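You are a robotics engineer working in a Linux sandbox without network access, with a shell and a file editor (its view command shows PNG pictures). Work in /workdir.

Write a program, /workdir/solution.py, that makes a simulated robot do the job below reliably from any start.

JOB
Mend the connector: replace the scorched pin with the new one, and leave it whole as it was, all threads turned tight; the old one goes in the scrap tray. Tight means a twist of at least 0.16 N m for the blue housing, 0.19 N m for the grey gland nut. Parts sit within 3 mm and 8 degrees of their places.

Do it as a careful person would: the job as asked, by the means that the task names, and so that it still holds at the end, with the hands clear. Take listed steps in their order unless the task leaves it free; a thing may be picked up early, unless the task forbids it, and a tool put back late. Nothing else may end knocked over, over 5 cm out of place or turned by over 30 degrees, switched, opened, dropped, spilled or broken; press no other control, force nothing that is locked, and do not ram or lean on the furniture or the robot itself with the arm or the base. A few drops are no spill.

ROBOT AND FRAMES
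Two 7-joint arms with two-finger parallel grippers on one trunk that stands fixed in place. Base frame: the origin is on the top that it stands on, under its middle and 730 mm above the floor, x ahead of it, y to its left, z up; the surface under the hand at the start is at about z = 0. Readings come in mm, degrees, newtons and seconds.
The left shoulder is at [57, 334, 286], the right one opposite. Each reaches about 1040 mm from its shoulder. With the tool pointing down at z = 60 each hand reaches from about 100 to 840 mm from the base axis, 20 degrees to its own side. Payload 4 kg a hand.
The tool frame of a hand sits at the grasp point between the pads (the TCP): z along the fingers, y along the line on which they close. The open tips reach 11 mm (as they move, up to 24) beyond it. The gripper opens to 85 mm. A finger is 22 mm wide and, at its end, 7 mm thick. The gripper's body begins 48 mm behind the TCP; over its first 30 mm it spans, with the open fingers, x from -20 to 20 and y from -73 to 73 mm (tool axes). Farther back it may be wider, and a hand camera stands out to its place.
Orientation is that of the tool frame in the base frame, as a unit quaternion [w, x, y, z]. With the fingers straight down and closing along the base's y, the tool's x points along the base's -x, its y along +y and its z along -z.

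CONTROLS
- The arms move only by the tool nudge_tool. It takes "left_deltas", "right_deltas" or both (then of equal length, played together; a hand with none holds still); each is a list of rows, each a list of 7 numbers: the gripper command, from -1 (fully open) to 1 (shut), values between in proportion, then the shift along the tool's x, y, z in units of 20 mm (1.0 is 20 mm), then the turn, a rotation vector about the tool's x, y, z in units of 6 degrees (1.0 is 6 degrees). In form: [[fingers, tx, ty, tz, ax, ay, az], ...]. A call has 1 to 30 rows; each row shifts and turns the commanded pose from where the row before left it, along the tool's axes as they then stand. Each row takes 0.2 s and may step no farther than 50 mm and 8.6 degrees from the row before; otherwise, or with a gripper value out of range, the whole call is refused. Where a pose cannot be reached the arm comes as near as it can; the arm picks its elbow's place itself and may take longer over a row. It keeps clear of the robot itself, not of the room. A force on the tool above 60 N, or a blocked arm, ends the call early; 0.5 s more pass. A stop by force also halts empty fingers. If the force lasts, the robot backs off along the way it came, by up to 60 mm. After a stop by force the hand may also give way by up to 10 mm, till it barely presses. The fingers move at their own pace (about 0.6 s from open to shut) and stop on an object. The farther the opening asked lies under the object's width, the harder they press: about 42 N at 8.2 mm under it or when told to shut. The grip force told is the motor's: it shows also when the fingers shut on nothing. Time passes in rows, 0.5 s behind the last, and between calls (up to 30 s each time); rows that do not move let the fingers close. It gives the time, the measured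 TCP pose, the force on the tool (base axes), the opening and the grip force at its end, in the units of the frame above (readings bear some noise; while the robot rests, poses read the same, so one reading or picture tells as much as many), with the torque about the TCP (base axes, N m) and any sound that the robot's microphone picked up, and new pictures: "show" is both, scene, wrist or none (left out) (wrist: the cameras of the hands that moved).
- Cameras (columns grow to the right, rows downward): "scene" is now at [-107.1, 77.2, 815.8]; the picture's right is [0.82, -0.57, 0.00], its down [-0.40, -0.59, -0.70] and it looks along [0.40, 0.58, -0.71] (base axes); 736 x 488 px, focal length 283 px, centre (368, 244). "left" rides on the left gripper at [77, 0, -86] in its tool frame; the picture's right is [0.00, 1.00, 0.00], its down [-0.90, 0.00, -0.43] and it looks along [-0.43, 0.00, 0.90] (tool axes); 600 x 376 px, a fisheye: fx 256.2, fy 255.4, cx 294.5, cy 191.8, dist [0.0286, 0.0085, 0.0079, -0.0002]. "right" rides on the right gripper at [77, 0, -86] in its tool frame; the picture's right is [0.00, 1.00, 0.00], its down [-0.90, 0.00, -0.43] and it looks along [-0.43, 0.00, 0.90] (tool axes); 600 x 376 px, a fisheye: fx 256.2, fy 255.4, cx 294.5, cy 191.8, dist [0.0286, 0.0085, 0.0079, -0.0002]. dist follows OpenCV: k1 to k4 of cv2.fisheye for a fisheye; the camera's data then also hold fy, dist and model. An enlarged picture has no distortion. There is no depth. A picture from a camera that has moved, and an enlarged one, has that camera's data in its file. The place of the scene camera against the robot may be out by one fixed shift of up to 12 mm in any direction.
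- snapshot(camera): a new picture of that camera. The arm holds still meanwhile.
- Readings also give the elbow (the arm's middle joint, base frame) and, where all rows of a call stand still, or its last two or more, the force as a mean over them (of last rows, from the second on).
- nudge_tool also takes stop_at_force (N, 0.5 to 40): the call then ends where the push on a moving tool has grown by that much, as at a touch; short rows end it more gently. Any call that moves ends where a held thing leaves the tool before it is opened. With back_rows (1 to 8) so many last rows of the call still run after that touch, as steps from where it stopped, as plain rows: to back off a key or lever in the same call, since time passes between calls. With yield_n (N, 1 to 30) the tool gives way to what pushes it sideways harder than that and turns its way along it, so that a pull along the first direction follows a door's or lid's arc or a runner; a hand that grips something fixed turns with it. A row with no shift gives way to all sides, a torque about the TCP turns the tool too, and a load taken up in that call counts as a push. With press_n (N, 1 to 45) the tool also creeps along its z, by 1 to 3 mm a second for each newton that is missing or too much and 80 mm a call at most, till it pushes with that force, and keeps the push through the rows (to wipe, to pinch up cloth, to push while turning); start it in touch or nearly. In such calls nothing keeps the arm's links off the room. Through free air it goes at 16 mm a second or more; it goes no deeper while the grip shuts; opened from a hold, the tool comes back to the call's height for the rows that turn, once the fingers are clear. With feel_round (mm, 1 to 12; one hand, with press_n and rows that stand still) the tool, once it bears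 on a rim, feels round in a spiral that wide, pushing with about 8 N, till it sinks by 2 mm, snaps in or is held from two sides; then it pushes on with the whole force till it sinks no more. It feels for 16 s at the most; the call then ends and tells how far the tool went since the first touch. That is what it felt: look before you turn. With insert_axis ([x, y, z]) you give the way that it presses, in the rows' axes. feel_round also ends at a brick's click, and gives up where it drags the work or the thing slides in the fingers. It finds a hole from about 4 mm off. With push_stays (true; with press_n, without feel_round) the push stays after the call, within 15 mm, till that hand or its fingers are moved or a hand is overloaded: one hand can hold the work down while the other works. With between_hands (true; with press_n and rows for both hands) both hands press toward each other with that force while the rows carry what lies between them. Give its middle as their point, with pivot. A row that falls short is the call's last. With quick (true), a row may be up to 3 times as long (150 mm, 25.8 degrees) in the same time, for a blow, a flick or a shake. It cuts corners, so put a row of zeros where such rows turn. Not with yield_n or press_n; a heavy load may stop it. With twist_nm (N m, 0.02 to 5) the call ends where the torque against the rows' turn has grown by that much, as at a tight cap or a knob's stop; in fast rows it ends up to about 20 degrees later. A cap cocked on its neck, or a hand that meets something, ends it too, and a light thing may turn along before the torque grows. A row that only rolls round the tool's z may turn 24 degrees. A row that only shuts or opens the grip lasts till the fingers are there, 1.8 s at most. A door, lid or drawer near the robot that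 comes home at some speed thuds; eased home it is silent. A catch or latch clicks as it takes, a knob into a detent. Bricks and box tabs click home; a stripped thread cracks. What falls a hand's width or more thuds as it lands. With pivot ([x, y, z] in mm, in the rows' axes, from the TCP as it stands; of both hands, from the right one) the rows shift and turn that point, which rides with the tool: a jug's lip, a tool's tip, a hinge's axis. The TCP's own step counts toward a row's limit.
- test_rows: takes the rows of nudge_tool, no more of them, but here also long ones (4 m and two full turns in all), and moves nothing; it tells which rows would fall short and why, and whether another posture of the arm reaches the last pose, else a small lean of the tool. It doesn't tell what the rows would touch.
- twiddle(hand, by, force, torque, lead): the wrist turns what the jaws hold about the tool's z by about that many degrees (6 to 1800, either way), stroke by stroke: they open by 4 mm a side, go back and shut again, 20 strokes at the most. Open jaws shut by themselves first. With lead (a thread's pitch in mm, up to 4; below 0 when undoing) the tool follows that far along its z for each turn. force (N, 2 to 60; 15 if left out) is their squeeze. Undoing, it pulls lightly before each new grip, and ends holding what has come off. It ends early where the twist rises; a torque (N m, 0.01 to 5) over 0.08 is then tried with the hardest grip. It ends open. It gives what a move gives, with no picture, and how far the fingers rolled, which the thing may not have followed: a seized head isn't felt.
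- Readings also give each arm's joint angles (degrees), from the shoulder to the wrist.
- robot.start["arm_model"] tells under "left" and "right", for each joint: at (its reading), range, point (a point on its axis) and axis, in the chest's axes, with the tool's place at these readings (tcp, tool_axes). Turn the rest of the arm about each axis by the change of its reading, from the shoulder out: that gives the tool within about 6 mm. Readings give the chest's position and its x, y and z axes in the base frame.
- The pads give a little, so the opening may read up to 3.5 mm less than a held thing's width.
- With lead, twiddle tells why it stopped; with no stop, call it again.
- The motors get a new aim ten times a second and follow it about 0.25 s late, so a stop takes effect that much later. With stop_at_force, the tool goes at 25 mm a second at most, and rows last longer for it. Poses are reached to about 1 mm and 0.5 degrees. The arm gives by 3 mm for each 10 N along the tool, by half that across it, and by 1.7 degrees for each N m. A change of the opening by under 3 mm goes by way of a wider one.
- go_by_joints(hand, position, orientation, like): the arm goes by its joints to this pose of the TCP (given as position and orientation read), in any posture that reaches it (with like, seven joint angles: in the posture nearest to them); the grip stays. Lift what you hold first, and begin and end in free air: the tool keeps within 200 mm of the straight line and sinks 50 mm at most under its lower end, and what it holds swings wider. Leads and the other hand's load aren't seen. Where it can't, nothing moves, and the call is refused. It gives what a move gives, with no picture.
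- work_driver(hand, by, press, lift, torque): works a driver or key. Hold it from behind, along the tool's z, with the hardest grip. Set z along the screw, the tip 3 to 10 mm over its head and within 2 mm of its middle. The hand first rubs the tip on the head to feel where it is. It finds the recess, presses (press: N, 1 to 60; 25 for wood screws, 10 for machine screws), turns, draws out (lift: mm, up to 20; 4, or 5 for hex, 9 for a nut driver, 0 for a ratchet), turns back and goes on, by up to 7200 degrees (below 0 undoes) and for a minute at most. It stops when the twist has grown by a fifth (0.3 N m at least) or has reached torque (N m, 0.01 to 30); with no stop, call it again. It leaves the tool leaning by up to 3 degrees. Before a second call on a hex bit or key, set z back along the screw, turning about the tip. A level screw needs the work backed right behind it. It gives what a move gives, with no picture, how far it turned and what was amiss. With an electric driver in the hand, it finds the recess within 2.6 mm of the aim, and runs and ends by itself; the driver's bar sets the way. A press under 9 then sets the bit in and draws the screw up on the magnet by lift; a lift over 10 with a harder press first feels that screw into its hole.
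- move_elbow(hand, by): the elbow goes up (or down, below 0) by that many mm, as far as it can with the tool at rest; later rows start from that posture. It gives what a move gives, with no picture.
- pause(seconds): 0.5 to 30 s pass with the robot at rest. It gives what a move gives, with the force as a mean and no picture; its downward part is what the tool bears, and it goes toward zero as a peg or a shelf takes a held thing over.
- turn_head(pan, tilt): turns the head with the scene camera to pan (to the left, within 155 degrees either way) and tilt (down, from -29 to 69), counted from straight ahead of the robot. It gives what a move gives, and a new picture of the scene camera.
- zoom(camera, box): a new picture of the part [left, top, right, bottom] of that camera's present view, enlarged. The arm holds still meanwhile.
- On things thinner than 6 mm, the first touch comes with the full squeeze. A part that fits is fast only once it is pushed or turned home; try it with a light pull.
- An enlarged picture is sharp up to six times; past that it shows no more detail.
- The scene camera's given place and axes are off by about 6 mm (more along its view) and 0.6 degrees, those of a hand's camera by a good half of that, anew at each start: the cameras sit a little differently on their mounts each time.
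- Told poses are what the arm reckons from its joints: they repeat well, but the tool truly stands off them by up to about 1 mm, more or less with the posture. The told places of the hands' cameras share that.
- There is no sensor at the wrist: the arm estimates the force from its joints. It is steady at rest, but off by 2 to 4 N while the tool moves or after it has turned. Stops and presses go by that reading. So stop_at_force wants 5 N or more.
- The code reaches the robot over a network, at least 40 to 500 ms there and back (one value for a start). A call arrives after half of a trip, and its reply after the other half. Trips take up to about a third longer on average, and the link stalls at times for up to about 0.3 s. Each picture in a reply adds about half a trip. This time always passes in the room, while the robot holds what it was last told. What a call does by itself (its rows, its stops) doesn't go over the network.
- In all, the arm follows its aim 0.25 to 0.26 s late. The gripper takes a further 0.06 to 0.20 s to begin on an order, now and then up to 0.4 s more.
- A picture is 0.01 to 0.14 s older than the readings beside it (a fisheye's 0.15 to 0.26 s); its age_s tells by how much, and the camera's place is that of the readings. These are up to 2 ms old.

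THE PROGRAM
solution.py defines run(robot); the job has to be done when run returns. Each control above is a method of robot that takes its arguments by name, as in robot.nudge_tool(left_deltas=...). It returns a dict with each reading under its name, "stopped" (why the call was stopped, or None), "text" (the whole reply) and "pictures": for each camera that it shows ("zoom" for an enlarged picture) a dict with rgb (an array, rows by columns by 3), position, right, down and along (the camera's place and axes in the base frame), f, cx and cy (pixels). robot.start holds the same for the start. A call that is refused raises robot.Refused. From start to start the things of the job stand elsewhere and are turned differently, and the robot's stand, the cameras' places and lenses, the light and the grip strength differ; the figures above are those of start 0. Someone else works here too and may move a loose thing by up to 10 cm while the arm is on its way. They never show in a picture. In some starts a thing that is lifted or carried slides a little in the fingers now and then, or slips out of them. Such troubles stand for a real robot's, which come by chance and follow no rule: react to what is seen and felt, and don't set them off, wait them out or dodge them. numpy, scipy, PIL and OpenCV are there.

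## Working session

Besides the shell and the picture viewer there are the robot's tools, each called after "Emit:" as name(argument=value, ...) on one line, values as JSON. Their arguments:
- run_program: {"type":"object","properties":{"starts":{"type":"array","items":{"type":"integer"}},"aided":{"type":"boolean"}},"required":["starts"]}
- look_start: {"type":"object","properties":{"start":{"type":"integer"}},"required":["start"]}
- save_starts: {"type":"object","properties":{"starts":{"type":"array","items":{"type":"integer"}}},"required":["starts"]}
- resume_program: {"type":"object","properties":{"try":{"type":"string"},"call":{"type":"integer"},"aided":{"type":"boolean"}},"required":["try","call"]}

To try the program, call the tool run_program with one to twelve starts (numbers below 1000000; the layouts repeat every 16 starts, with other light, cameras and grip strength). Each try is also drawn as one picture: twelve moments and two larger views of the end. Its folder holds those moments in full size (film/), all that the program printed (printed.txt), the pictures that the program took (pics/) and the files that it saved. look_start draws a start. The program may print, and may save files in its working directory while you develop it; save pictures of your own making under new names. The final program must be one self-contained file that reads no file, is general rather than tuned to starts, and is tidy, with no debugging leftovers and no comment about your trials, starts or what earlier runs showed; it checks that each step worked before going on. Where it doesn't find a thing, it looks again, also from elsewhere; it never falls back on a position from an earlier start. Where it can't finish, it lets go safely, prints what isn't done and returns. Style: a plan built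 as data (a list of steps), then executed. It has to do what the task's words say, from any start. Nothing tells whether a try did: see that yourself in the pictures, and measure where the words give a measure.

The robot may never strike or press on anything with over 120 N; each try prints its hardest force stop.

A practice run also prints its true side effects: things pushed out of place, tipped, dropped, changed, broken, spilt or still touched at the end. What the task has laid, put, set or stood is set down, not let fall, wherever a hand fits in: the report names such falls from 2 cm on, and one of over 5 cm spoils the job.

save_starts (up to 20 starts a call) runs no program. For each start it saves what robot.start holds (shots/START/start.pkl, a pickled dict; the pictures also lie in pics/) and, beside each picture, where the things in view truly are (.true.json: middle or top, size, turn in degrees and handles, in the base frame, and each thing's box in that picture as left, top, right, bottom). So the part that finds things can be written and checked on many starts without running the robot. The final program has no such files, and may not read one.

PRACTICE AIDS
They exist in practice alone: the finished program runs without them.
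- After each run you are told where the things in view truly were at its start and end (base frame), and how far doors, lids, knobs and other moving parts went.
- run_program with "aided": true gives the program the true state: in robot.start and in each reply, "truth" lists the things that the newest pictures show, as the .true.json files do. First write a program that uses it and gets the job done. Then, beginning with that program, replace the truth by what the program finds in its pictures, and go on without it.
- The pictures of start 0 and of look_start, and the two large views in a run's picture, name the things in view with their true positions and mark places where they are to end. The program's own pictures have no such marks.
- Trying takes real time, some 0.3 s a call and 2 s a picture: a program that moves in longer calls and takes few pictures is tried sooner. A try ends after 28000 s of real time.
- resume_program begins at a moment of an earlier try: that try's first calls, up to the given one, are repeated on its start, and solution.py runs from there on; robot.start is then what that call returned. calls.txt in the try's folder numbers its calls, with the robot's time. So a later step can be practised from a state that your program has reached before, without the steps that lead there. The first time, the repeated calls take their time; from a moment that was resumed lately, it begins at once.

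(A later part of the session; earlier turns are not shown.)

```bash
cd /workdir && wc -l src/*.py && cat src/e_job.py
```

```text
   93 src/a_geometry.py
  100 src/b_shapes.py
  312 src/c_vision.py
  147 src/d_hand.py
  842 src/e_job.py
 1494 total

# ---------------------------------------------------------------- the job

BOARD_LEVEL = 10.       # the board's top, as a first guess
LEAD, THREAD = 3., 6.   # the housing's thread: its pitch and its length
FULL_THREAD = 360 * THREAD / LEAD
STROKE = 260.           # of the wrist when screwing
LEAN = -25.             # of the hand when it lays a part down, away from the shoulder
PITCHES = -25., 68.     # the hand's limits when it stands a part up
CLEARANCE = 15.         # between what travels and what it passes over
UPRIGHT = 7.            # the greatest lean of a part that counts as standing
ATTEMPTS = 10


@dataclass
class Part:
    name: str
    shape: Shape
    grip: float         # the TCP's height over the foot when it is held
    width: float        # at the grip
    opening: float      # of the fingers round it
    seat: np.ndarray    # its foot in the connector, from the board under the connector's middle
    depth: float        # how far it rises from its seat before it is free
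    lying: float = 90.  # its lean when it has fallen over
    pose: Pose = None   # where it was seen last
    held: Pose = None   # in the tool frame, while it is held
    facing: float = None  # its yaw before it was first taken out
    seated: bool = True
    lost: bool = False
    misses: int = 0     # failed tries at gripping it where it has fallen

    @property
    def grid(self):
        return float(np.clip(self.shape.radius / 10, 1.2, 2.5))

    @property
    def is_pin(self):
        return self.shape.radius < 10

    @property
    def middle(self):
        return self.shape.middle(self.pose)

    @property
    def stands(self):
        return self.pose.lean <= UPRIGHT

    @property
    def pitch(self):
        """The hand's pitch at which the held part stands upright."""
        return float(np.degrees(np.arctan2(self.held.axis[0], -self.held.axis[2])))

    def lowest(self, pose):
        return pose.outer(self.shape.skin())[:, 2].min()

    def resting(self, axes, point):
        """Its pose with those axes, its middle over the point and its lowest edge level with it."""
        pose = Pose(point - axes[:, 2] * self.shape.height / 2, axes)
        return pose.shifted(UP * (point[2] - self.lowest(pose)))

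    def fallen(self, way, point):
        """Its pose when it lies on the point, its top end toward that heading."""
        return self.resting(turn(UP * way) @ turn([0, self.lying, 0]), point)


GOOD_PINS = ANY_PIN.moved(PIN_PLACES[1] + UP * 22) + ANY_PIN.moved(PIN_PLACES[2] + UP * 22)
BASE = SHROUD + GOOD_PINS + EMPTY_HOLE


class Job:
    def __init__(self, robot):
        self.robot, self.hand = robot, None
        self.housing = Part('housing', HOUSING, 52, 54.5, 72, UP * 56, 56 + THREAD)
        self.liner = Part('liner', LINER, 29, 41.7, 62, UP * 73, 22)
        self.keeper = Part('keeper', KEEPER, 43, 10, 24, UP * 68, 16, lying=126)
        self.old_pin = Part('scorched pin', OLD_PIN, 72, 8.8, 22, PIN_PLACES[0] + UP * 22, 42, lying=86)
        self.new_pin = Part('new pin', NEW_PIN, 72, 8.8, 22, PIN_PLACES[0] + UP * 22, 42, lying=86, seated=False)
        self.parts = {part.name: part for part in (self.housing, self.liner, self.keeper, self.old_pin, self.new_pin)}
        self.base = self.tray = self.block = self.floor = None
        self.views, self.thread_left = [], 0.

    # ------------------------------------------------------------ what stands where

    @property
    def board(self):
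        return self.base.at[2]

    @property
    def load(self):
        return next((part for part in self.parts.values() if part.held), None)

    def seat(self, part):
        return self.base @ Pose(part.seat)

    def set_base(self, base):
        """Moves the connector, as it is known, with all that sits in it."""
        for part in self.parts.values():
            if part.seated:
                part.pose = base @ (self.base.inverse() @ part.pose if part.pose else Pose(part.seat))
        self.base = base

    def loose_solids(self, but=None):
        return [(part.shape, self.hand.tool @ part.held if part.held else part.pose)
                for part in self.parts.values() if part.pose and not part.lost and part is not but]

    def solids(self, but=None):
        """The shapes and poses of all known things, but for that part."""
        fixed = [(PLATE + BASE, self.base), (TRAY, self.tray), (BLOCK, self.block)]
        return [(shape, pose) for shape, pose in fixed if pose] + self.loose_solids(but)

    def skin(self, but=None):
        return np.vstack([pose.outer(shape.skin()) for shape, pose in self.solids(but)])

    def room_for_hand(self, skin, at, yaw, pitch, width):
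        """The margin, up to 12 mm, that the hand has there from those points."""
        points = Pose(at, tool_axes(yaw, pitch)).inner(skin)
        return next((margin for margin in (12, 8, 4, 1) if not hand_contains(points, width, margin).any()), 0)

    def best_yaw(self, part, pose):
        """The hand's yaw for gripping the part in that pose: clear of the neighbours, with a free view."""
        easy = usual = self.hand.easy_yaw
        if part.width < 20:
            usual = nearest_angle(self.base.yaw + 180, easy, 120 if part is self.keeper else 360)
            usual = usual if abs(usual - easy) < 140 else nearest_angle(usual, easy, 180)
        if apart(pose.at, self.base.at) < 20:
            return usual
        skin, at = self.skin(part), pose.at + UP * part.grip

        def merit(yaw):
            eye = (Pose(at + UP * 30, tool_axes(yaw)) @ self.hand.bracket).at
            sight = pose.at + np.linspace(.15, .8, 12)[:, None] * (eye - pose.at)
            hidden = np.linalg.norm(skin[:, None] - sight, axis=-1).min() < part.shape.radius
            return self.room_for_hand(skin, at, yaw, 0, part.opening) - 3 * hidden - abs(yaw - usual) / 90

        return max([usual, *(easy + np.arange(-120, 121, 15))], key=merit)

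    def free_spots(self, part, wish):
        """Bare places on the board near the connector, the best first, if possible with that much room all round."""
        points, room = self.floor
        gaps = np.min([np.linalg.norm((points - pose.at)[:, :2], axis=1) - shape.radius
                       for shape, pose in self.solids(part)[1:]], axis=0)
        fits = ((np.minimum(room, gaps) > max(part.shape.radius + 8, 28))
                & (np.linalg.norm((points - self.block.at)[:, :2], axis=1) > 130)
                & (np.linalg.norm((points - self.base.at)[:, :2], axis=1) > 100))
        if not fits.any():
            raise Trouble(f'there is no room on the board for the {part.name}')
        cramped = np.maximum(wish - room, 0) + np.maximum(part.shape.radius + 40 - gaps, 0)
        cost, spots = np.linalg.norm(points - self.base.at, axis=1) + 5 * cramped, []
        while fits.any():
            spots.append(points[fits][cost[fits].argmin()])
            fits &= np.linalg.norm(points - spots[-1], axis=1) > 25
        return spots

    # ------------------------------------------------------------ moving about

    def hang(self, pitch):
        """How far the hand and its load reach below the TCP."""
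        points = hand_corners(self.hand.asked_width if not self.load else self.load.width)
        if self.load:
            points = np.vstack([points, self.load.held.outer(self.load.shape.skin())])
        return -(points @ tool_axes(0, pitch)[2]).min()

    def safe_level(self, start, end, pitch):
        """The TCP's height that clears all things along the way."""
        skin = self.skin(self.load)
        way = start[:2] + np.linspace(0, 1, 12)[:, None] * (end - start)[:2]
        near = np.linalg.norm(skin[:, None, :2] - way, axis=-1).min(1) < 60 + 2 * max(abs(pitch), abs(self.hand.pitch))
        top = skin[near, 2].max(initial=self.board + 35)
        return top + CLEARANCE + max(self.hang(lean) for lean in (self.hand.pitch, 0, pitch))

    def fly_over(self, at, yaw, pitch=0.):
        """Goes up, across and down to that pose, or to the safe level over it."""
        hand = self.hand
        level = self.safe_level(hand.aim.at, at, pitch)
        pace = 18. if self.load else 28.
        if hand.aim.at[2] < level - 2:
            hand.move(at_height(hand.aim.at, level), pace=pace)
        if abs(hand.pitch) > 25 and abs(yaw - hand.yaw) > 25:
            hand.move(pitch=0)
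        if abs(pitch) > 25 and abs(yaw - hand.yaw) > 25:
            hand.move(yaw=yaw)
        at = at_height(at, max(at[2], level))
        if np.linalg.norm(at - hand.aim.at) > 2 or np.hypot(yaw - hand.yaw, pitch - hand.pitch) > 1:
            hand.move(at, yaw, pitch, pace)

    def lower(self, at, pace=5.):
        """Goes straight to a point close by, where nothing should be met."""
        hand = self.hand
        for _ in range(2):
            if np.linalg.norm(at - hand.aim.at) > 1 and not hand.feel(at - hand.aim.at, pace, 10.):
                hand.move(hand.aim.at + UP * 10)
                raise Trouble('something is in the way of the hand')

    def rise(self):
        """Lifts the hand straight up, above all that may stand on the board."""
        hand = self.hand
        level = self.board + 190 + self.hang(hand.pitch)
        if hand.aim.at[2] < level - 2:
            hand.feel(UP * (level - hand.aim.at[2]), 5., 15.)

    def overview(self, point, yaw):
        """Puts the camera high over the point, with the fingers out of its way."""
        self.rise()
        self.fly_over(at_height(point, self.hand.aim.at[2]), yaw)
        if not self.load and self.hand.asked_width < 85:
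            self.hand.fingers(85)

    # ------------------------------------------------------------ looking

    def remeasure(self, part, rise=.4):
        """Looks at the part where it is thought to be; tells whether it is there."""
        threaded = part.seated and part is self.housing
        view = self.hand.look(part.middle, part.shape.radius + 28)
        if part.seated and not threaded and not self.refit_base(view):
            return False
        guesses = [self.seat(part).shifted(UP * rise) for rise in (0, 3, 6)] if threaded else [part.pose]
        play = 1.5 * (part is self.liner)
        others, spread = self.solids(part), [3, 3, 3 if threaded else rise, play, play, 3. * (part is self.keeper)]
        rough = ranking(scan(view, part.shape, guess, 6, part.grid, others) for guess in guesses)
        pose, quality = best_fit(fit([view], part.shape, start, spread, 3., others)
                                 for start in [*guesses, *(found.pose for found in rough)])
        if quality < (.62 if part.is_pin else .52):
            return False
        if threaded:
            self.set_base(self.base.shifted(at_height(pose.at - self.base.at, 0)))
        part.pose = upright(pose.at, pose.yaw)
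        return True

    def refit_base(self, view):
        """Measures the open connector anew; tells whether it is still about where it was."""
        others = self.solids()[1:]
        found = fit([view], BASE, self.base, [1.5, 1.5, .1, 0, 0, 1.5], 2.5, others)
        if found.quality > .6:
            self.set_base(Pose(at_height(found.pose.at, self.board), found.pose.axes))
        return found.quality > .6

    def find_base(self):
        """Looks for the open connector round where it stood."""
        for yaw in self.hand.easy_yaw + np.array([0, 90, -90]):
            self.overview(self.base.at + UP * 56, yaw)
            shape = sum((part.shape.moved(part.seat) for part in self.parts.values() if part.seated), BASE)
            ranked = scan(self.hand.look(self.base.at + UP * 56, 140), shape, self.base, 120, 2.)
            if not ranked:
                continue
            view = self.hand.look(ranked[0].pose.at + UP * 64, 45)
            best = best_fit(fit([view], shape, upright(ranked[0].pose.at, self.base.yaw + turned), [4, 4, .1, 0, 0, 5], 4.)
                            for turned in range(-48, 49, 8))
            if best.quality > .6:
                self.set_base(Pose(at_height(best.pose.at, self.board), best.pose.axes))
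                return
        raise Trouble('the connector is not to be seen')

    def rests(self, part, point, radius):
        """Groups of poses that a lost part may have come to, each pose with a radius to search."""
        spins = [turn(UP * spin) for spin in range(0, 120, 15 if part is self.keeper else 120)]
        seats = [self.seat(part).at] + [self.block.at + 2 * UP] * (part is self.new_pin)
        seats = [seat for seat in seats if apart(seat, point) < radius]
        yield [(Pose(seat + UP * rise, axes), 6) for seat in seats for rise in range(0, 45, 6) for axes in spins]
        yield [(part.resting(axes, point), radius) for axes in spins]
        yield [(part.resting(turn(20 * heading(way)) @ axes, seat + UP * part.depth * share), 16)
               for seat in seats for way in range(0, 360, 45) for share in (.3, .8) for axes in spins[::2]]
        yield [(part.fallen(way, seat + UP * part.depth), 50) for seat in seats for way in range(0, 360, 10)]
        for floor in (point, at_height(point, 0)):
            yield [(part.fallen(way, floor), radius) for way in range(0, 360, 10)]

    def twins(self, part):
        """Points along the other pins, if the part is a pin."""
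        pins = [self.base @ Pose(place + UP * 22) for place in PIN_PLACES[1:]]
        points = [pose.outer(UP * z) for pose in pins for z in (46, 53, 60)]
        if part is self.new_pin:
            points += [self.old_pin.pose.outer(UP * z) for z in range(0, 63, 4)]
        return np.array(points)[:None if part.is_pin else 0]

    def sight(self, part, point, radius, others):
        """The best fit of the part from where the hand stands, and the enlarged picture of it."""
        wide, best = self.hand.look(point + UP * 30, radius + 30), (Fit(None, 0.), None)
        for guesses in self.rests(part, point, radius):
            for pose in suspects(wide, BRASS_PIN if part is self.new_pin else part.shape, guesses, others, self.twins(part)):
                view = self.hand.look(part.shape.middle(pose), 55)
                for reach in (4., 2.):
                    pose, quality = fit([view], part.shape, pose, [3, 3, 5, 3, 3, 6], reach, others)
                if quality > best[0].quality and part.lowest(pose) > self.board - 16:
                    best = Fit(pose, quality), view
                if best[0].quality > .8:
                    return best
        return best

    def search(self, part):
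        """Looks for a part that is not where it was, and makes sure of it from a second side."""
        hand, point = self.hand, at_height(part.middle, self.board)
        part.lost = True
        others = [(BASE, self.base), (BLOCK, self.block), *self.loose_solids(part)]
        for radius, first, second in ((125, 0, 80), (125, 120, 40), (210, -120, -40), (210, -60, -130)):
            self.overview(point, hand.easy_yaw + first)
< truncated lines 302-540 >
...self, part, foot):
        """The yaw with the most room at which the arm can stand a part there that it holds at a slant."""
        hand, skin = self.hand, self.skin(part)
        stances = [self.stance(part, foot, hand.easy_yaw + turned) for turned in sorted(range(-165, 166, 15), key=abs)]
        for at, yaw, pitch in sorted(stances, key=lambda stance: -self.room_for_hand(skin, *stance, part.opening)):
            if hand.reaches((at + UP * 100, yaw, pitch), (at, yaw, pitch)):
                return yaw
        raise Trouble(f'the arm cannot stand the {part.name} up')

    def put(self, part, spot=None):
        """Sets the held part down on a spot of the board or, with none, into the connector."""
        hand = self.hand
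        thread = UP * THREAD * (part is self.housing)
        goal = spot or self.seat(part).shifted(thread)
        depth = 0. if spot else part.depth - thread[2]
        yaw = self.best_yaw(part, goal) if abs(part.pitch) < 12 else self.slanted_yaw(part, goal.at)
        self.fly_over(*self.stance(part, goal.at + UP * (depth + CLEARANCE), yaw))
        for nudge in ((0, 0, 0), (0, 0, 0), (1, 0, 0), (-1, 0, 0), (0, 1, 0), (0, -1, 0)):
            view = self.check_hold(42)
            if not spot:
                if not self.refit_base(view):
                    self.find_base()
                    raise Trouble('the connector was not where it had been')
                goal = self.seat(part).shifted(thread + nudge)
            at, yaw, pitch = self.stance(part, goal.at, yaw)
            hand.move(at_height(at, max(at[2] + depth + 4, hand.aim.at[2])), yaw, pitch, 8)
            halts = [depth + 4, 5] if depth and part.width > 20 else [depth + 4]
            for halt in halts:
                if not hand.feel(UP * (at[2] + halt - hand.aim.at[2]), 4., 9.):
                    break
                hand.settle(part.held.at, goal.at, 2. if spot else .45)
            else:
                hand.feel(-UP * (halts[-1] + 6), 2.5)
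            self.check_hold()
            if part.pose.at[2] < goal.at[2] + (1.8 if abs(pitch) < 12 else 6) and (spot or apart(part.pose.at, self.seat(part).at) < 1.5):
                break
            hand.move(self.stance(part, at_height(part.pose.at, goal.at[2] + depth + 10), yaw)[0], pace=6)
            if spot:
                self.floor[1][np.linalg.norm(self.floor[0] - spot.at, axis=1) < 50] = 0
                raise Trouble('the place on the board is taken')
        else:
            raise Trouble(f'the {part.name} does not go in')
        part.pose = upright(part.pose.at, part.pose.yaw)
        self.let_go()
        part.seated = not spot
        if not self.remeasure(part, 2.) or part.pose.at[2] > goal.at[2] + 2:
            part.lost = True
            raise Trouble(f'the {part.name} does not sit where it was put')

    def let_go(self):
        hand, part = self.hand, self.load
        hand.fingers(part.opening)
        part.held = None
        hand.move(hand.aim.at - hand.aim.axis * (part.shape.height + 12 + finger_reach(part.opening) - part.grip), pace=12)

    # ------------------------------------------------------------ the steps

    def find_connector(self):
        """Finds the connector from afar, then goes round it to calibrate the hand's camera on it."""
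        foot = BOARD_LEVEL + self.housing.seat[2]
        sightings = [] if self.hand else [View(picture) for picture in self.robot.start['pictures'].values()]
        pans = [0, 50, -50, 100, -100]
        while True:
            guess, quality = best_fit(found for view in sightings for found in blue_housings(view, foot))
            if quality > .33:
                break
            if not pans:
                raise Trouble('the connector is not to be seen')
            sightings = [View(self.robot.turn_head(pan=pans.pop(0), tilt=45)['pictures']['scene'])]
        hand = self.hand = self.hand or Hand(self.robot, 'left' if guess.at[1] > 0 else 'right')
        hand.fingers(85)
        hand.move(at_height(guess.at, max(hand.aim.at[2], foot + 240)), pitch=0)
        hand.note_posture()
        hand.move(guess.at + UP * 200, hand.easy_yaw + 135)
        guess, quality = best_fit(scan(hand.snapshot(), HOUSING, guess, 140, 2.5))
        if quality < .35:
            raise Trouble('the connector is not where it seemed to be')
        close, self.views = [], []
        for turned, pitch in ((135, 0), (45, 0), (45, 22), (-45, 22), (-45, 0), (-135, 0)):
            yaw = hand.easy_yaw + turned
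            hand.move(guess.at + UP * 125 + heading(yaw) * pitch * .8, yaw, pitch)
            close.append(hand.look(guess.at + UP * 55, 55))
            if not pitch:
                self.views.append(hand.snapshot())
        hand.mount, pose, quality = calibrate(close, HOUSING, guess)
        if quality < .7:
            hand.mount = None
            raise Trouble('the views of the connector do not agree')
        for view in self.views:
            view.correct(hand.mount)
        self.set_base(upright(pose.at - self.housing.seat, hand.easy_yaw + 180))

    def survey(self):
        """Finds the tray, the new pin and the bare part of the board."""
        hand, views = self.hand, self.views
        if not views:
            for turned in (-135, -45, 45, 135):
                self.fly_over(self.base.at + UP * 230, hand.easy_yaw + turned)
                views.append(hand.snapshot())
        self.views = []
        self.floor = bare_board(views, self.base.at)
        trays = [(apart(tray.at, view.camera.at), tray) for view in views for tray in [find_tray(view, self.base.at, 320)] if tray]
        if not trays:
            raise Trouble('the scrap tray is not to be seen')
        self.tray = min(trays, key=lambda entry: entry[0])[1]
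        stocked, others = NEW_PIN + BLOCK.moved(-2 * UP), [(HOUSING, self.housing.pose)]
        guesses = [pose for view in views for pose, _ in scan(view, stocked, upright(self.base.at + 2 * UP), 240, 1.3, others)[:6]]

        def agreement(pose):
            return sum(found.quality for found in ranking(scan(view, stocked, pose, 1.3, 1.3, others) for view in views)[:3])

        for guess in sorted(guesses, key=agreement, reverse=True):
            if np.linalg.norm(self.floor[0] - guess.at, axis=1).min() > 20:
                continue
            self.block, self.new_pin.pose = guess.shifted(-2 * UP), guess
            self.fly_over(guess.at + UP * 150, hand.easy_yaw)
            if self.remeasure(self.new_pin):
                self.block = self.new_pin.pose.shifted(-2 * UP)
                return
        self.block = self.new_pin.pose = None
        raise Trouble('the new pin is not to be seen')

    def park(self, name):
        part = self.parts[name]
        if part.lost:
            self.search(part)
        if part.held or not part.stands or apart(part.pose.at, self.base.at) < 95:
            self.take(part)
            self.put(part, upright(self.free_spots(part, 95 if part is self.housing else 40)[0]))

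    def tell_pins(self):
        """Finds how the pins stand, and which of them is the scorched one."""
        self.fly_over(self.base.at + UP * 135, self.hand.easy_yaw)
        self.hand.fingers(self.liner.opening)
        view = self.hand.look(self.base.at + UP * 75, 42)
        shape = SHROUD + GOOD_PINS + ANY_PIN.moved(self.old_pin.seat) + KEEPER.moved(self.keeper.seat)
        best = best_fit(fit([view], shape, upright(self.base.at, yaw), [2, 2, .1, 0, 0, 6]) for yaw in range(0, 120, 8))
        if best.quality < .6:
            self.find_base()
            raise Trouble('the pins are not to be seen')
        cap = np.array([2.7 * heading(angle) + UP * 84 for angle in range(0, 360, 30)])
        shine = [np.median(view.colours(best.pose.outer(place + cap)[None])[0, :, :2].sum(-1)) for place in PIN_PLACES]
        if min(shine) > .65 * np.median(shine):
            self.hand.easy_yaw += 25
            raise Trouble('no pin looks scorched')
        self.set_base(upright(at_height(best.pose.at, self.board), best.pose.yaw + 120 * int(np.argmin(shine))))

    def look_at_tray(self):
        for turned in (35, -35, 0):
            self.fly_over(self.tray.at + UP * 160, self.hand.easy_yaw + turned, LEAN)
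            tray = find_tray(self.hand.snapshot(), self.tray.at, 200)
            if tray:
                self.tray = tray
                return
        raise Trouble('the scrap tray is not to be seen')

    def scrap(self, name):
        """Lays the pin down flat in the tray."""
        hand, pin = self.hand, self.parts[name]
        if not pin.seated and not pin.held and apart(pin.middle, self.tray.at) < 70 and self.lies_in_tray(pin):
            return
        self.take(pin)
        self.look_at_tray()
        self.check_hold()
        yaws = sorted(hand.easy_yaw + np.arange(-90, 91, 7.5),
                      key=lambda yaw: abs(nearest_angle(yaw - self.tray.yaw, 0, 180)) + abs(yaw - hand.easy_yaw) / 2)
        floor = self.tray.at + UP * TRAY_FLOOR
        yaw = next((yaw for margin in (12, 4) for yaw in yaws if self.can_lay(pin, floor, yaw, LEAN, margin)), None)
        if yaw is None:
            raise Trouble('there is no way to lay the pin in the tray')
        self.lay(pin, floor, yaw, LEAN)
        if not self.lies_in_tray(pin):
            raise Trouble('the scorched pin is not in the tray')

    def lies_in_tray(self, pin):
        self.look_at_tray()
        view, floor = self.hand.look(self.tray.at, 75), self.tray.at + UP * TRAY_FLOOR
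        guesses = [pin.fallen(way, floor) for way in range(0, 360, 8)]
        pose, quality = best_fit(ranking(scan(view, pin.shape, guess, 40, 2.) for guess in guesses))
        pin.lost = quality < .45 or (np.abs(self.tray.inner(pin.shape.middle(pose))[:2]) > TRAY_SIZE / 2 - 5).any()
        if not pin.lost:
            pin.pose = pose
        return not pin.lost

    def install(self, name):
        part = self.parts[name]
        if part.lost:
            self.search(part)
        thread = THREAD * (part is self.housing)
        if part.held or not part.seated or part.pose.at[2] > self.seat(part).at[2] + thread + 2:
            self.take(part)
            self.put(part)

    def surround(self, height, opening):
        """Brings the open fingers round the connector, that high over the housing's foot."""
        hand, housing = self.hand, self.housing
        self.hover(housing, hand.easy_yaw + STROKE / 2)
        at = housing.pose.at + UP * height
        hand.fingers(opening)
        hand.move(at_height(at, hand.aim.at[2]))
        self.lower(at)
        hand.settle(np.zeros(3), at, .6)

    def twist_tight(self, squeeze, torque, lead):
        """Turns on with a light squeeze, so that the holder stays, till the twist has been reached."""
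        hand, housing = self.hand, self.housing
        for force in (squeeze, squeeze, squeeze, squeeze, 2 * squeeze, 3 * squeeze):
            hand.twiddle(by=40, force=force, torque=torque, lead=lead)
            if hand.stopped:
                break
        tight = 'torque' in (hand.stopped or '')
        hand.fingers(housing.opening)
        self.hover(housing, hand.yaw)
        if not tight:
            raise Trouble('the twist does not rise')

    def tighten_housing(self):
        hand, housing = self.hand, self.housing
        self.install(housing.name)
        self.surround(housing.grip, housing.opening)
        while self.thread_left > 90:
            angle = (self.thread_left - 70) / np.ceil((self.thread_left - 70) / STROKE)
            hand.fingers(0)
            self.thread_left = self.thread_left - angle if hand.twist(angle, LEAD) else 0.
            self.wind(hand.easy_yaw + STROKE / 2)
        housing.pose = self.seat(housing)
        self.twist_tight(8, .3, LEAD)
        if housing.pose.at[2] > self.seat(housing).at[2] + 3:
            self.take(housing)
            raise Trouble('the housing jammed before it was home')

    def tighten_nut(self):
        self.surround(self.housing.shape.height + 6, 52)
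        self.twist_tight(13, .3, 2)

    def stand_clear(self):
        self.hand.move(at_height(self.hand.aim.at, self.board + 280))

    # ------------------------------------------------------------ after trouble

    def recover(self):
        """Takes note of a lost load, and lifts an empty hand out of the work."""
        if not self.hand or not self.base:
            return
        hand = self.hand
        try:
            self.check_grip()
        except Trouble as trouble:
            print(f'  {trouble}')
        if not self.load:
            hand.resync()
            hand.feel(UP * max(self.safe_level(hand.aim.at, hand.aim.at, hand.pitch) - hand.aim.at[2], 5), 5., 15.)
        if hand.cramped and not (self.load and self.load.seated):
            hand.feel(UP * max(self.board + 300 - hand.aim.at[2], 5), 10., 15.)
            hand.relax(self.base.at + UP * 300)

    def give_up(self):
        """Sets down what is held, and stands clear."""
        part = self.load
        if part and not part.seated and not part.is_pin:
            try:
                self.put(part, upright(self.free_spots(part, 40)[0]))
            except (Trouble, self.robot.Refused):
                self.recover()
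        if self.load:
            self.hand.feel(-UP * (self.hand.aim.at[2] - self.board), 4.)
            self.let_go()
        if self.base:
            self.stand_clear()


PLAN = [
    ('find the connector', Job.find_connector),
    ('find the tray, the new pin and room to work', Job.survey),
    ('unscrew the housing and set it aside', Job.park, 'housing'),
    ('set aside the liner with the cord clamp', Job.park, 'liner'),
    ('tell which pin is scorched', Job.tell_pins),
    ('set aside the pin keeper', Job.park, 'keeper'),
    ('lay the scorched pin in the scrap tray', Job.scrap, 'scorched pin'),
    ('put in the new pin', Job.install, 'new pin'),
    ('put back the pin keeper', Job.install, 'keeper'),
    ('put back the liner with the cord clamp', Job.install, 'liner'),
    ('put back the housing', Job.install, 'housing'),
    ('screw the housing tight', Job.tighten_housing),
    ('screw the gland nut tight', Job.tighten_nut),
    ('stand clear', Job.stand_clear),
]


def carry_out(job, title, action, *arguments):
    """Does one step of the plan, trying again after trouble; tells whether it is done."""
    for attempt in range(ATTEMPTS):
        try:
            if attempt:
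                job.recover()
            action(job, *arguments)
            return True
        except (Trouble, job.robot.Refused) as trouble:
            print(f'{title}: {trouble}')
    return False


def run(robot):
    job = Job(robot)
    for number, step in enumerate(PLAN):
        if not carry_out(job, *step):
            carry_out(job, 'let go', Job.give_up)
            print('Not done: ' + '; '.join(title for title, *_ in PLAN[number:-1]))
            return
    print('The connector is mended and the scorched pin lies in the scrap tray.')
```

```bash
cd /workdir && cat src/a_geometry.py src/b_shapes.py
```

```text
"""Mends the connector: takes it apart, swaps the scorched pin for the new one and puts it together.

One hand does the work. Parts are found by fitting their outlines to the pictures of that hand's
camera. Lengths are in mm, angles in degrees, forces in newtons.
"""
from collections import namedtuple
from dataclasses import dataclass, field
from itertools import product

import cv2
import numpy as np
from scipy.spatial.transform import Rotation

# ---------------------------------------------------------------- geometry

UP = np.array([0., 0., 1.])


def turn(vector):
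    """The rotation matrix of a rotation vector in degrees."""
    return Rotation.from_rotvec(vector, degrees=True).as_matrix()


def turn_vector(matrix):
    return Rotation.from_matrix(matrix).as_rotvec(degrees=True)


def unit(vectors):
    return vectors / np.maximum(np.linalg.norm(vectors, axis=-1, keepdims=True), 1e-9)


def heading(angle):
    return np.array([np.cos(np.radians(angle)), np.sin(np.radians(angle)), 0.])


def bearing(vector):
    return float(np.degrees(np.arctan2(vector[1], vector[0])))


def nearest_angle(angle, near, period=360.):
    return near + (angle - near + period / 2) % period - period / 2


def apart(a, b):
    """The level distance between two points."""
    return float(np.hypot(a[0] - b[0], a[1] - b[1]))


def at_height(point, z):
    return np.array([point[0], point[1], z], float)


@dataclass
class Pose:
    at: np.ndarray
    axes: np.ndarray = field(default_factory=lambda: np.eye(3))

    def outer(self, points):
        return np.asarray(points, float) @ self.axes.T + self.at

    def inner(self, points):
        return (np.asarray(points, float) - self.at) @ self.axes

    def __matmul__(self, other):
        return Pose(self.outer(other.at), self.axes @ other.axes)

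    def inverse(self):
        return Pose(-self.at @ self.axes, self.axes.T)

    def shifted(self, by):
        return Pose(self.at + by, self.axes)

    @property
    def axis(self):
        return self.axes[:, 2]

    @property
    def lean(self):
        return float(np.degrees(np.arccos(np.clip(self.axes[2, 2], -1, 1))))

    @property
    def yaw(self):
        return bearing(self.axes[:, 0])


def upright(at, yaw=0.):
    return Pose(np.array(at, float), turn(UP * yaw))


def tool_axes(yaw, pitch=0.):
    """Fingers down, the camera opposite to the heading yaw; pitch leans the wrist toward yaw."""
    return turn(UP * yaw) @ np.diag([-1., 1., -1.]) @ turn([0, pitch, 0])

# ---------------------------------------------------------------- the parts

Wall = namedtuple('Wall', 'r0 z0 r1 z1 cue x y', defaults=(0., 0.))
Ring = namedtuple('Ring', 'r z cue x y', defaults=(0., 0.))


@dataclass
class Shape:
    """Turned parts, z up from the foot. A cue names the colour step that is seen at an edge."""
    walls: list
    rings: list

    def __add__(self, other):
        return Shape(self.walls + other.walls, self.rings + other.rings)

    def moved(self, by):
        x, y, z = by
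        return Shape([w._replace(x=w.x + x, y=w.y + y, z0=w.z0 + z, z1=w.z1 + z) for w in self.walls],
                     [r._replace(x=r.x + x, y=r.y + y, z=r.z + z) for r in self.rings])

    def middle(self, pose):
        return pose.outer(UP * self.height / 2)

    @property
    def height(self):
        return max(wall.z1 for wall in self.walls)

    @property
    def radius(self):
        return max(wall.r0 + np.hypot(wall.x, wall.y) for wall in self.walls)

    def skin(self):
        """Points all over the walls."""
        circle = np.array([heading(angle) for angle in range(0, 360, 15)])
        return np.vstack([circle * np.interp(z, [w.z0, w.z1], [w.r0, w.r1]) + [w.x, w.y, z]
                          for w in self.walls for z in np.linspace(w.z0, w.z1, 2 + int((w.z1 - w.z0) / 8))])

    def contains(self, points):
        inside, z = np.zeros(points.shape[:-1], bool), points[..., 2]
        for w in self.walls:
            r = np.hypot(points[..., 0] - w.x, points[..., 1] - w.y)
            inside |= (z >= w.z0) & (z <= w.z1) & (r < np.interp(z, [w.z0, w.z1], [w.r0, w.r1]) - .15)
        return inside

    def outline(self, eye, spacing):
        """Points on the edges as seen from eye, with their tangents, outward normals and cues."""
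        pieces = []
        for ring in self.rings:
            angles = np.linspace(0, 2 * np.pi, max(12, int(2 * np.pi * ring.r / spacing)), endpoint=False)
            out = np.stack([np.cos(angles), np.sin(angles), 0 * angles], -1)
            pieces.append((out * ring.r + [ring.x, ring.y, ring.z], np.cross(UP, out), out, ring.cue))
        for w in self.walls:
            sight, slope = eye - [w.x, w.y, w.z0], (w.r1 - w.r0) / (w.z1 - w.z0)
            grazing = (w.r0 + slope * sight[2]) / max(np.hypot(sight[0], sight[1]), 1e-6)
            if w.cue is None or abs(grazing) > .95:
                continue
            count = max(2, int((w.z1 - w.z0) * np.hypot(*unit(sight)[:2]) / spacing))
            rise = (np.arange(count)[:, None] + .5) / count * (w.z1 - w.z0)
            for side in (-1, 1):
                out = heading(bearing(sight) + side * np.degrees(np.arccos(grazing)))
                points = out * (w.r0 + slope * rise) + UP * rise + [w.x, w.y, w.z0]
                pieces.append((points, 0 * points + unit(UP + slope * out), 0 * points + out, w.cue))
        points, tangents, normals = (np.vstack([piece[i] for piece in pieces]) for i in range(3))
        return points, tangents, normals, np.concatenate([[piece[3]] * len(piece[0]) for piece in pieces])


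def pin_shape(metal, sleeve, top):
    return Shape(
        [Wall(3, 2, 3, 42, metal), Wall(5.8, 42, 5.8, 46, metal), Wall(4.55, 46, 4.55, 60, sleeve),
         Wall(4.55, 60, 3, 62, None)],
        [Ring(3, 2, metal), Ring(5.8, 42, metal), Ring(5.8, 46, 'any'), Ring(4.55, 60, 'any'), Ring(2.2, 62, top)])


PIN_PLACES = [13 * heading(angle) for angle in (0, 120, 240)]
ANY_PIN = pin_shape('any', 'any', 'any')
NEW_PIN = pin_shape('any', 'dark', 'dark')
BRASS_PIN = pin_shape('brass', 'dark', 'dark')
OLD_PIN = pin_shape('dark', 'dark', 'any')
HOUSING = Shape(
    [Wall(27.25, 0, 27.25, 54, 'blue'), Wall(27.25, 54, 15, 68, 'blue'),
     Wall(17.3, 68, 17.3, 80.5, None), Wall(17.3, 80.5, 13, 87, None)],
    [Ring(27.25, 0, 'blue'), Ring(27.25, 54, 'blue'), Ring(13, 87, 'any'), Ring(6.9, 87, 'dark')])
LINER = Shape(
    [Wall(20.9, 0, 20.9, 30, 'any'), Wall(20.9, 30, 20.9, 33, 'dark'), Wall(9.8, 33, 9.8, 45, None)],
    [Ring(20.9, 0, 'any'), Ring(20.9, 30, 'dark'), Ring(20.9, 33, 'dark')])
KEEPER = Shape(
    [Wall(20.45, 0, 20.45, 5, 'red'), Wall(5, 5, 5, 26, None), Wall(5, 26, 4, 27, None)],
    [Ring(20.45, 0, 'red'), Ring(20.45, 5, 'red'), Ring(4, 27, 'any')]
    + [Ring(5.05, 5, 'any', x, y) for x, y, _ in PIN_PLACES])
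# The holder with the shroud and its white insert; heights count from the board's top.
SHROUD = Shape(
    [Wall(32, 10, 32, 36, None), Wall(25, 36, 25, 49, None), Wall(27.9, 49, 27.9, 56, 'blue'),
     Wall(23, 56, 23, 64, None)],
    [Ring(27.9, 56, 'blue'), Ring(23, 56, 'not blue'), Ring(23, 64, 'not blue')])
EMPTY_HOLE = Shape([], [Ring(3.4, 64, 'dark')]).moved(PIN_PLACES[0])
PLATE = Shape([Wall(72, 0, 72, 10, None)], [])
BLOCK = Shape([Wall(15, 0, 15, 30, None)], [])
TRAY = Shape([Wall(45, 0, 45, 22, None, x) for x in (-20, 20)], [])
TRAY_SIZE, TRAY_FLOOR = np.array([110., 80.]), 4.
```

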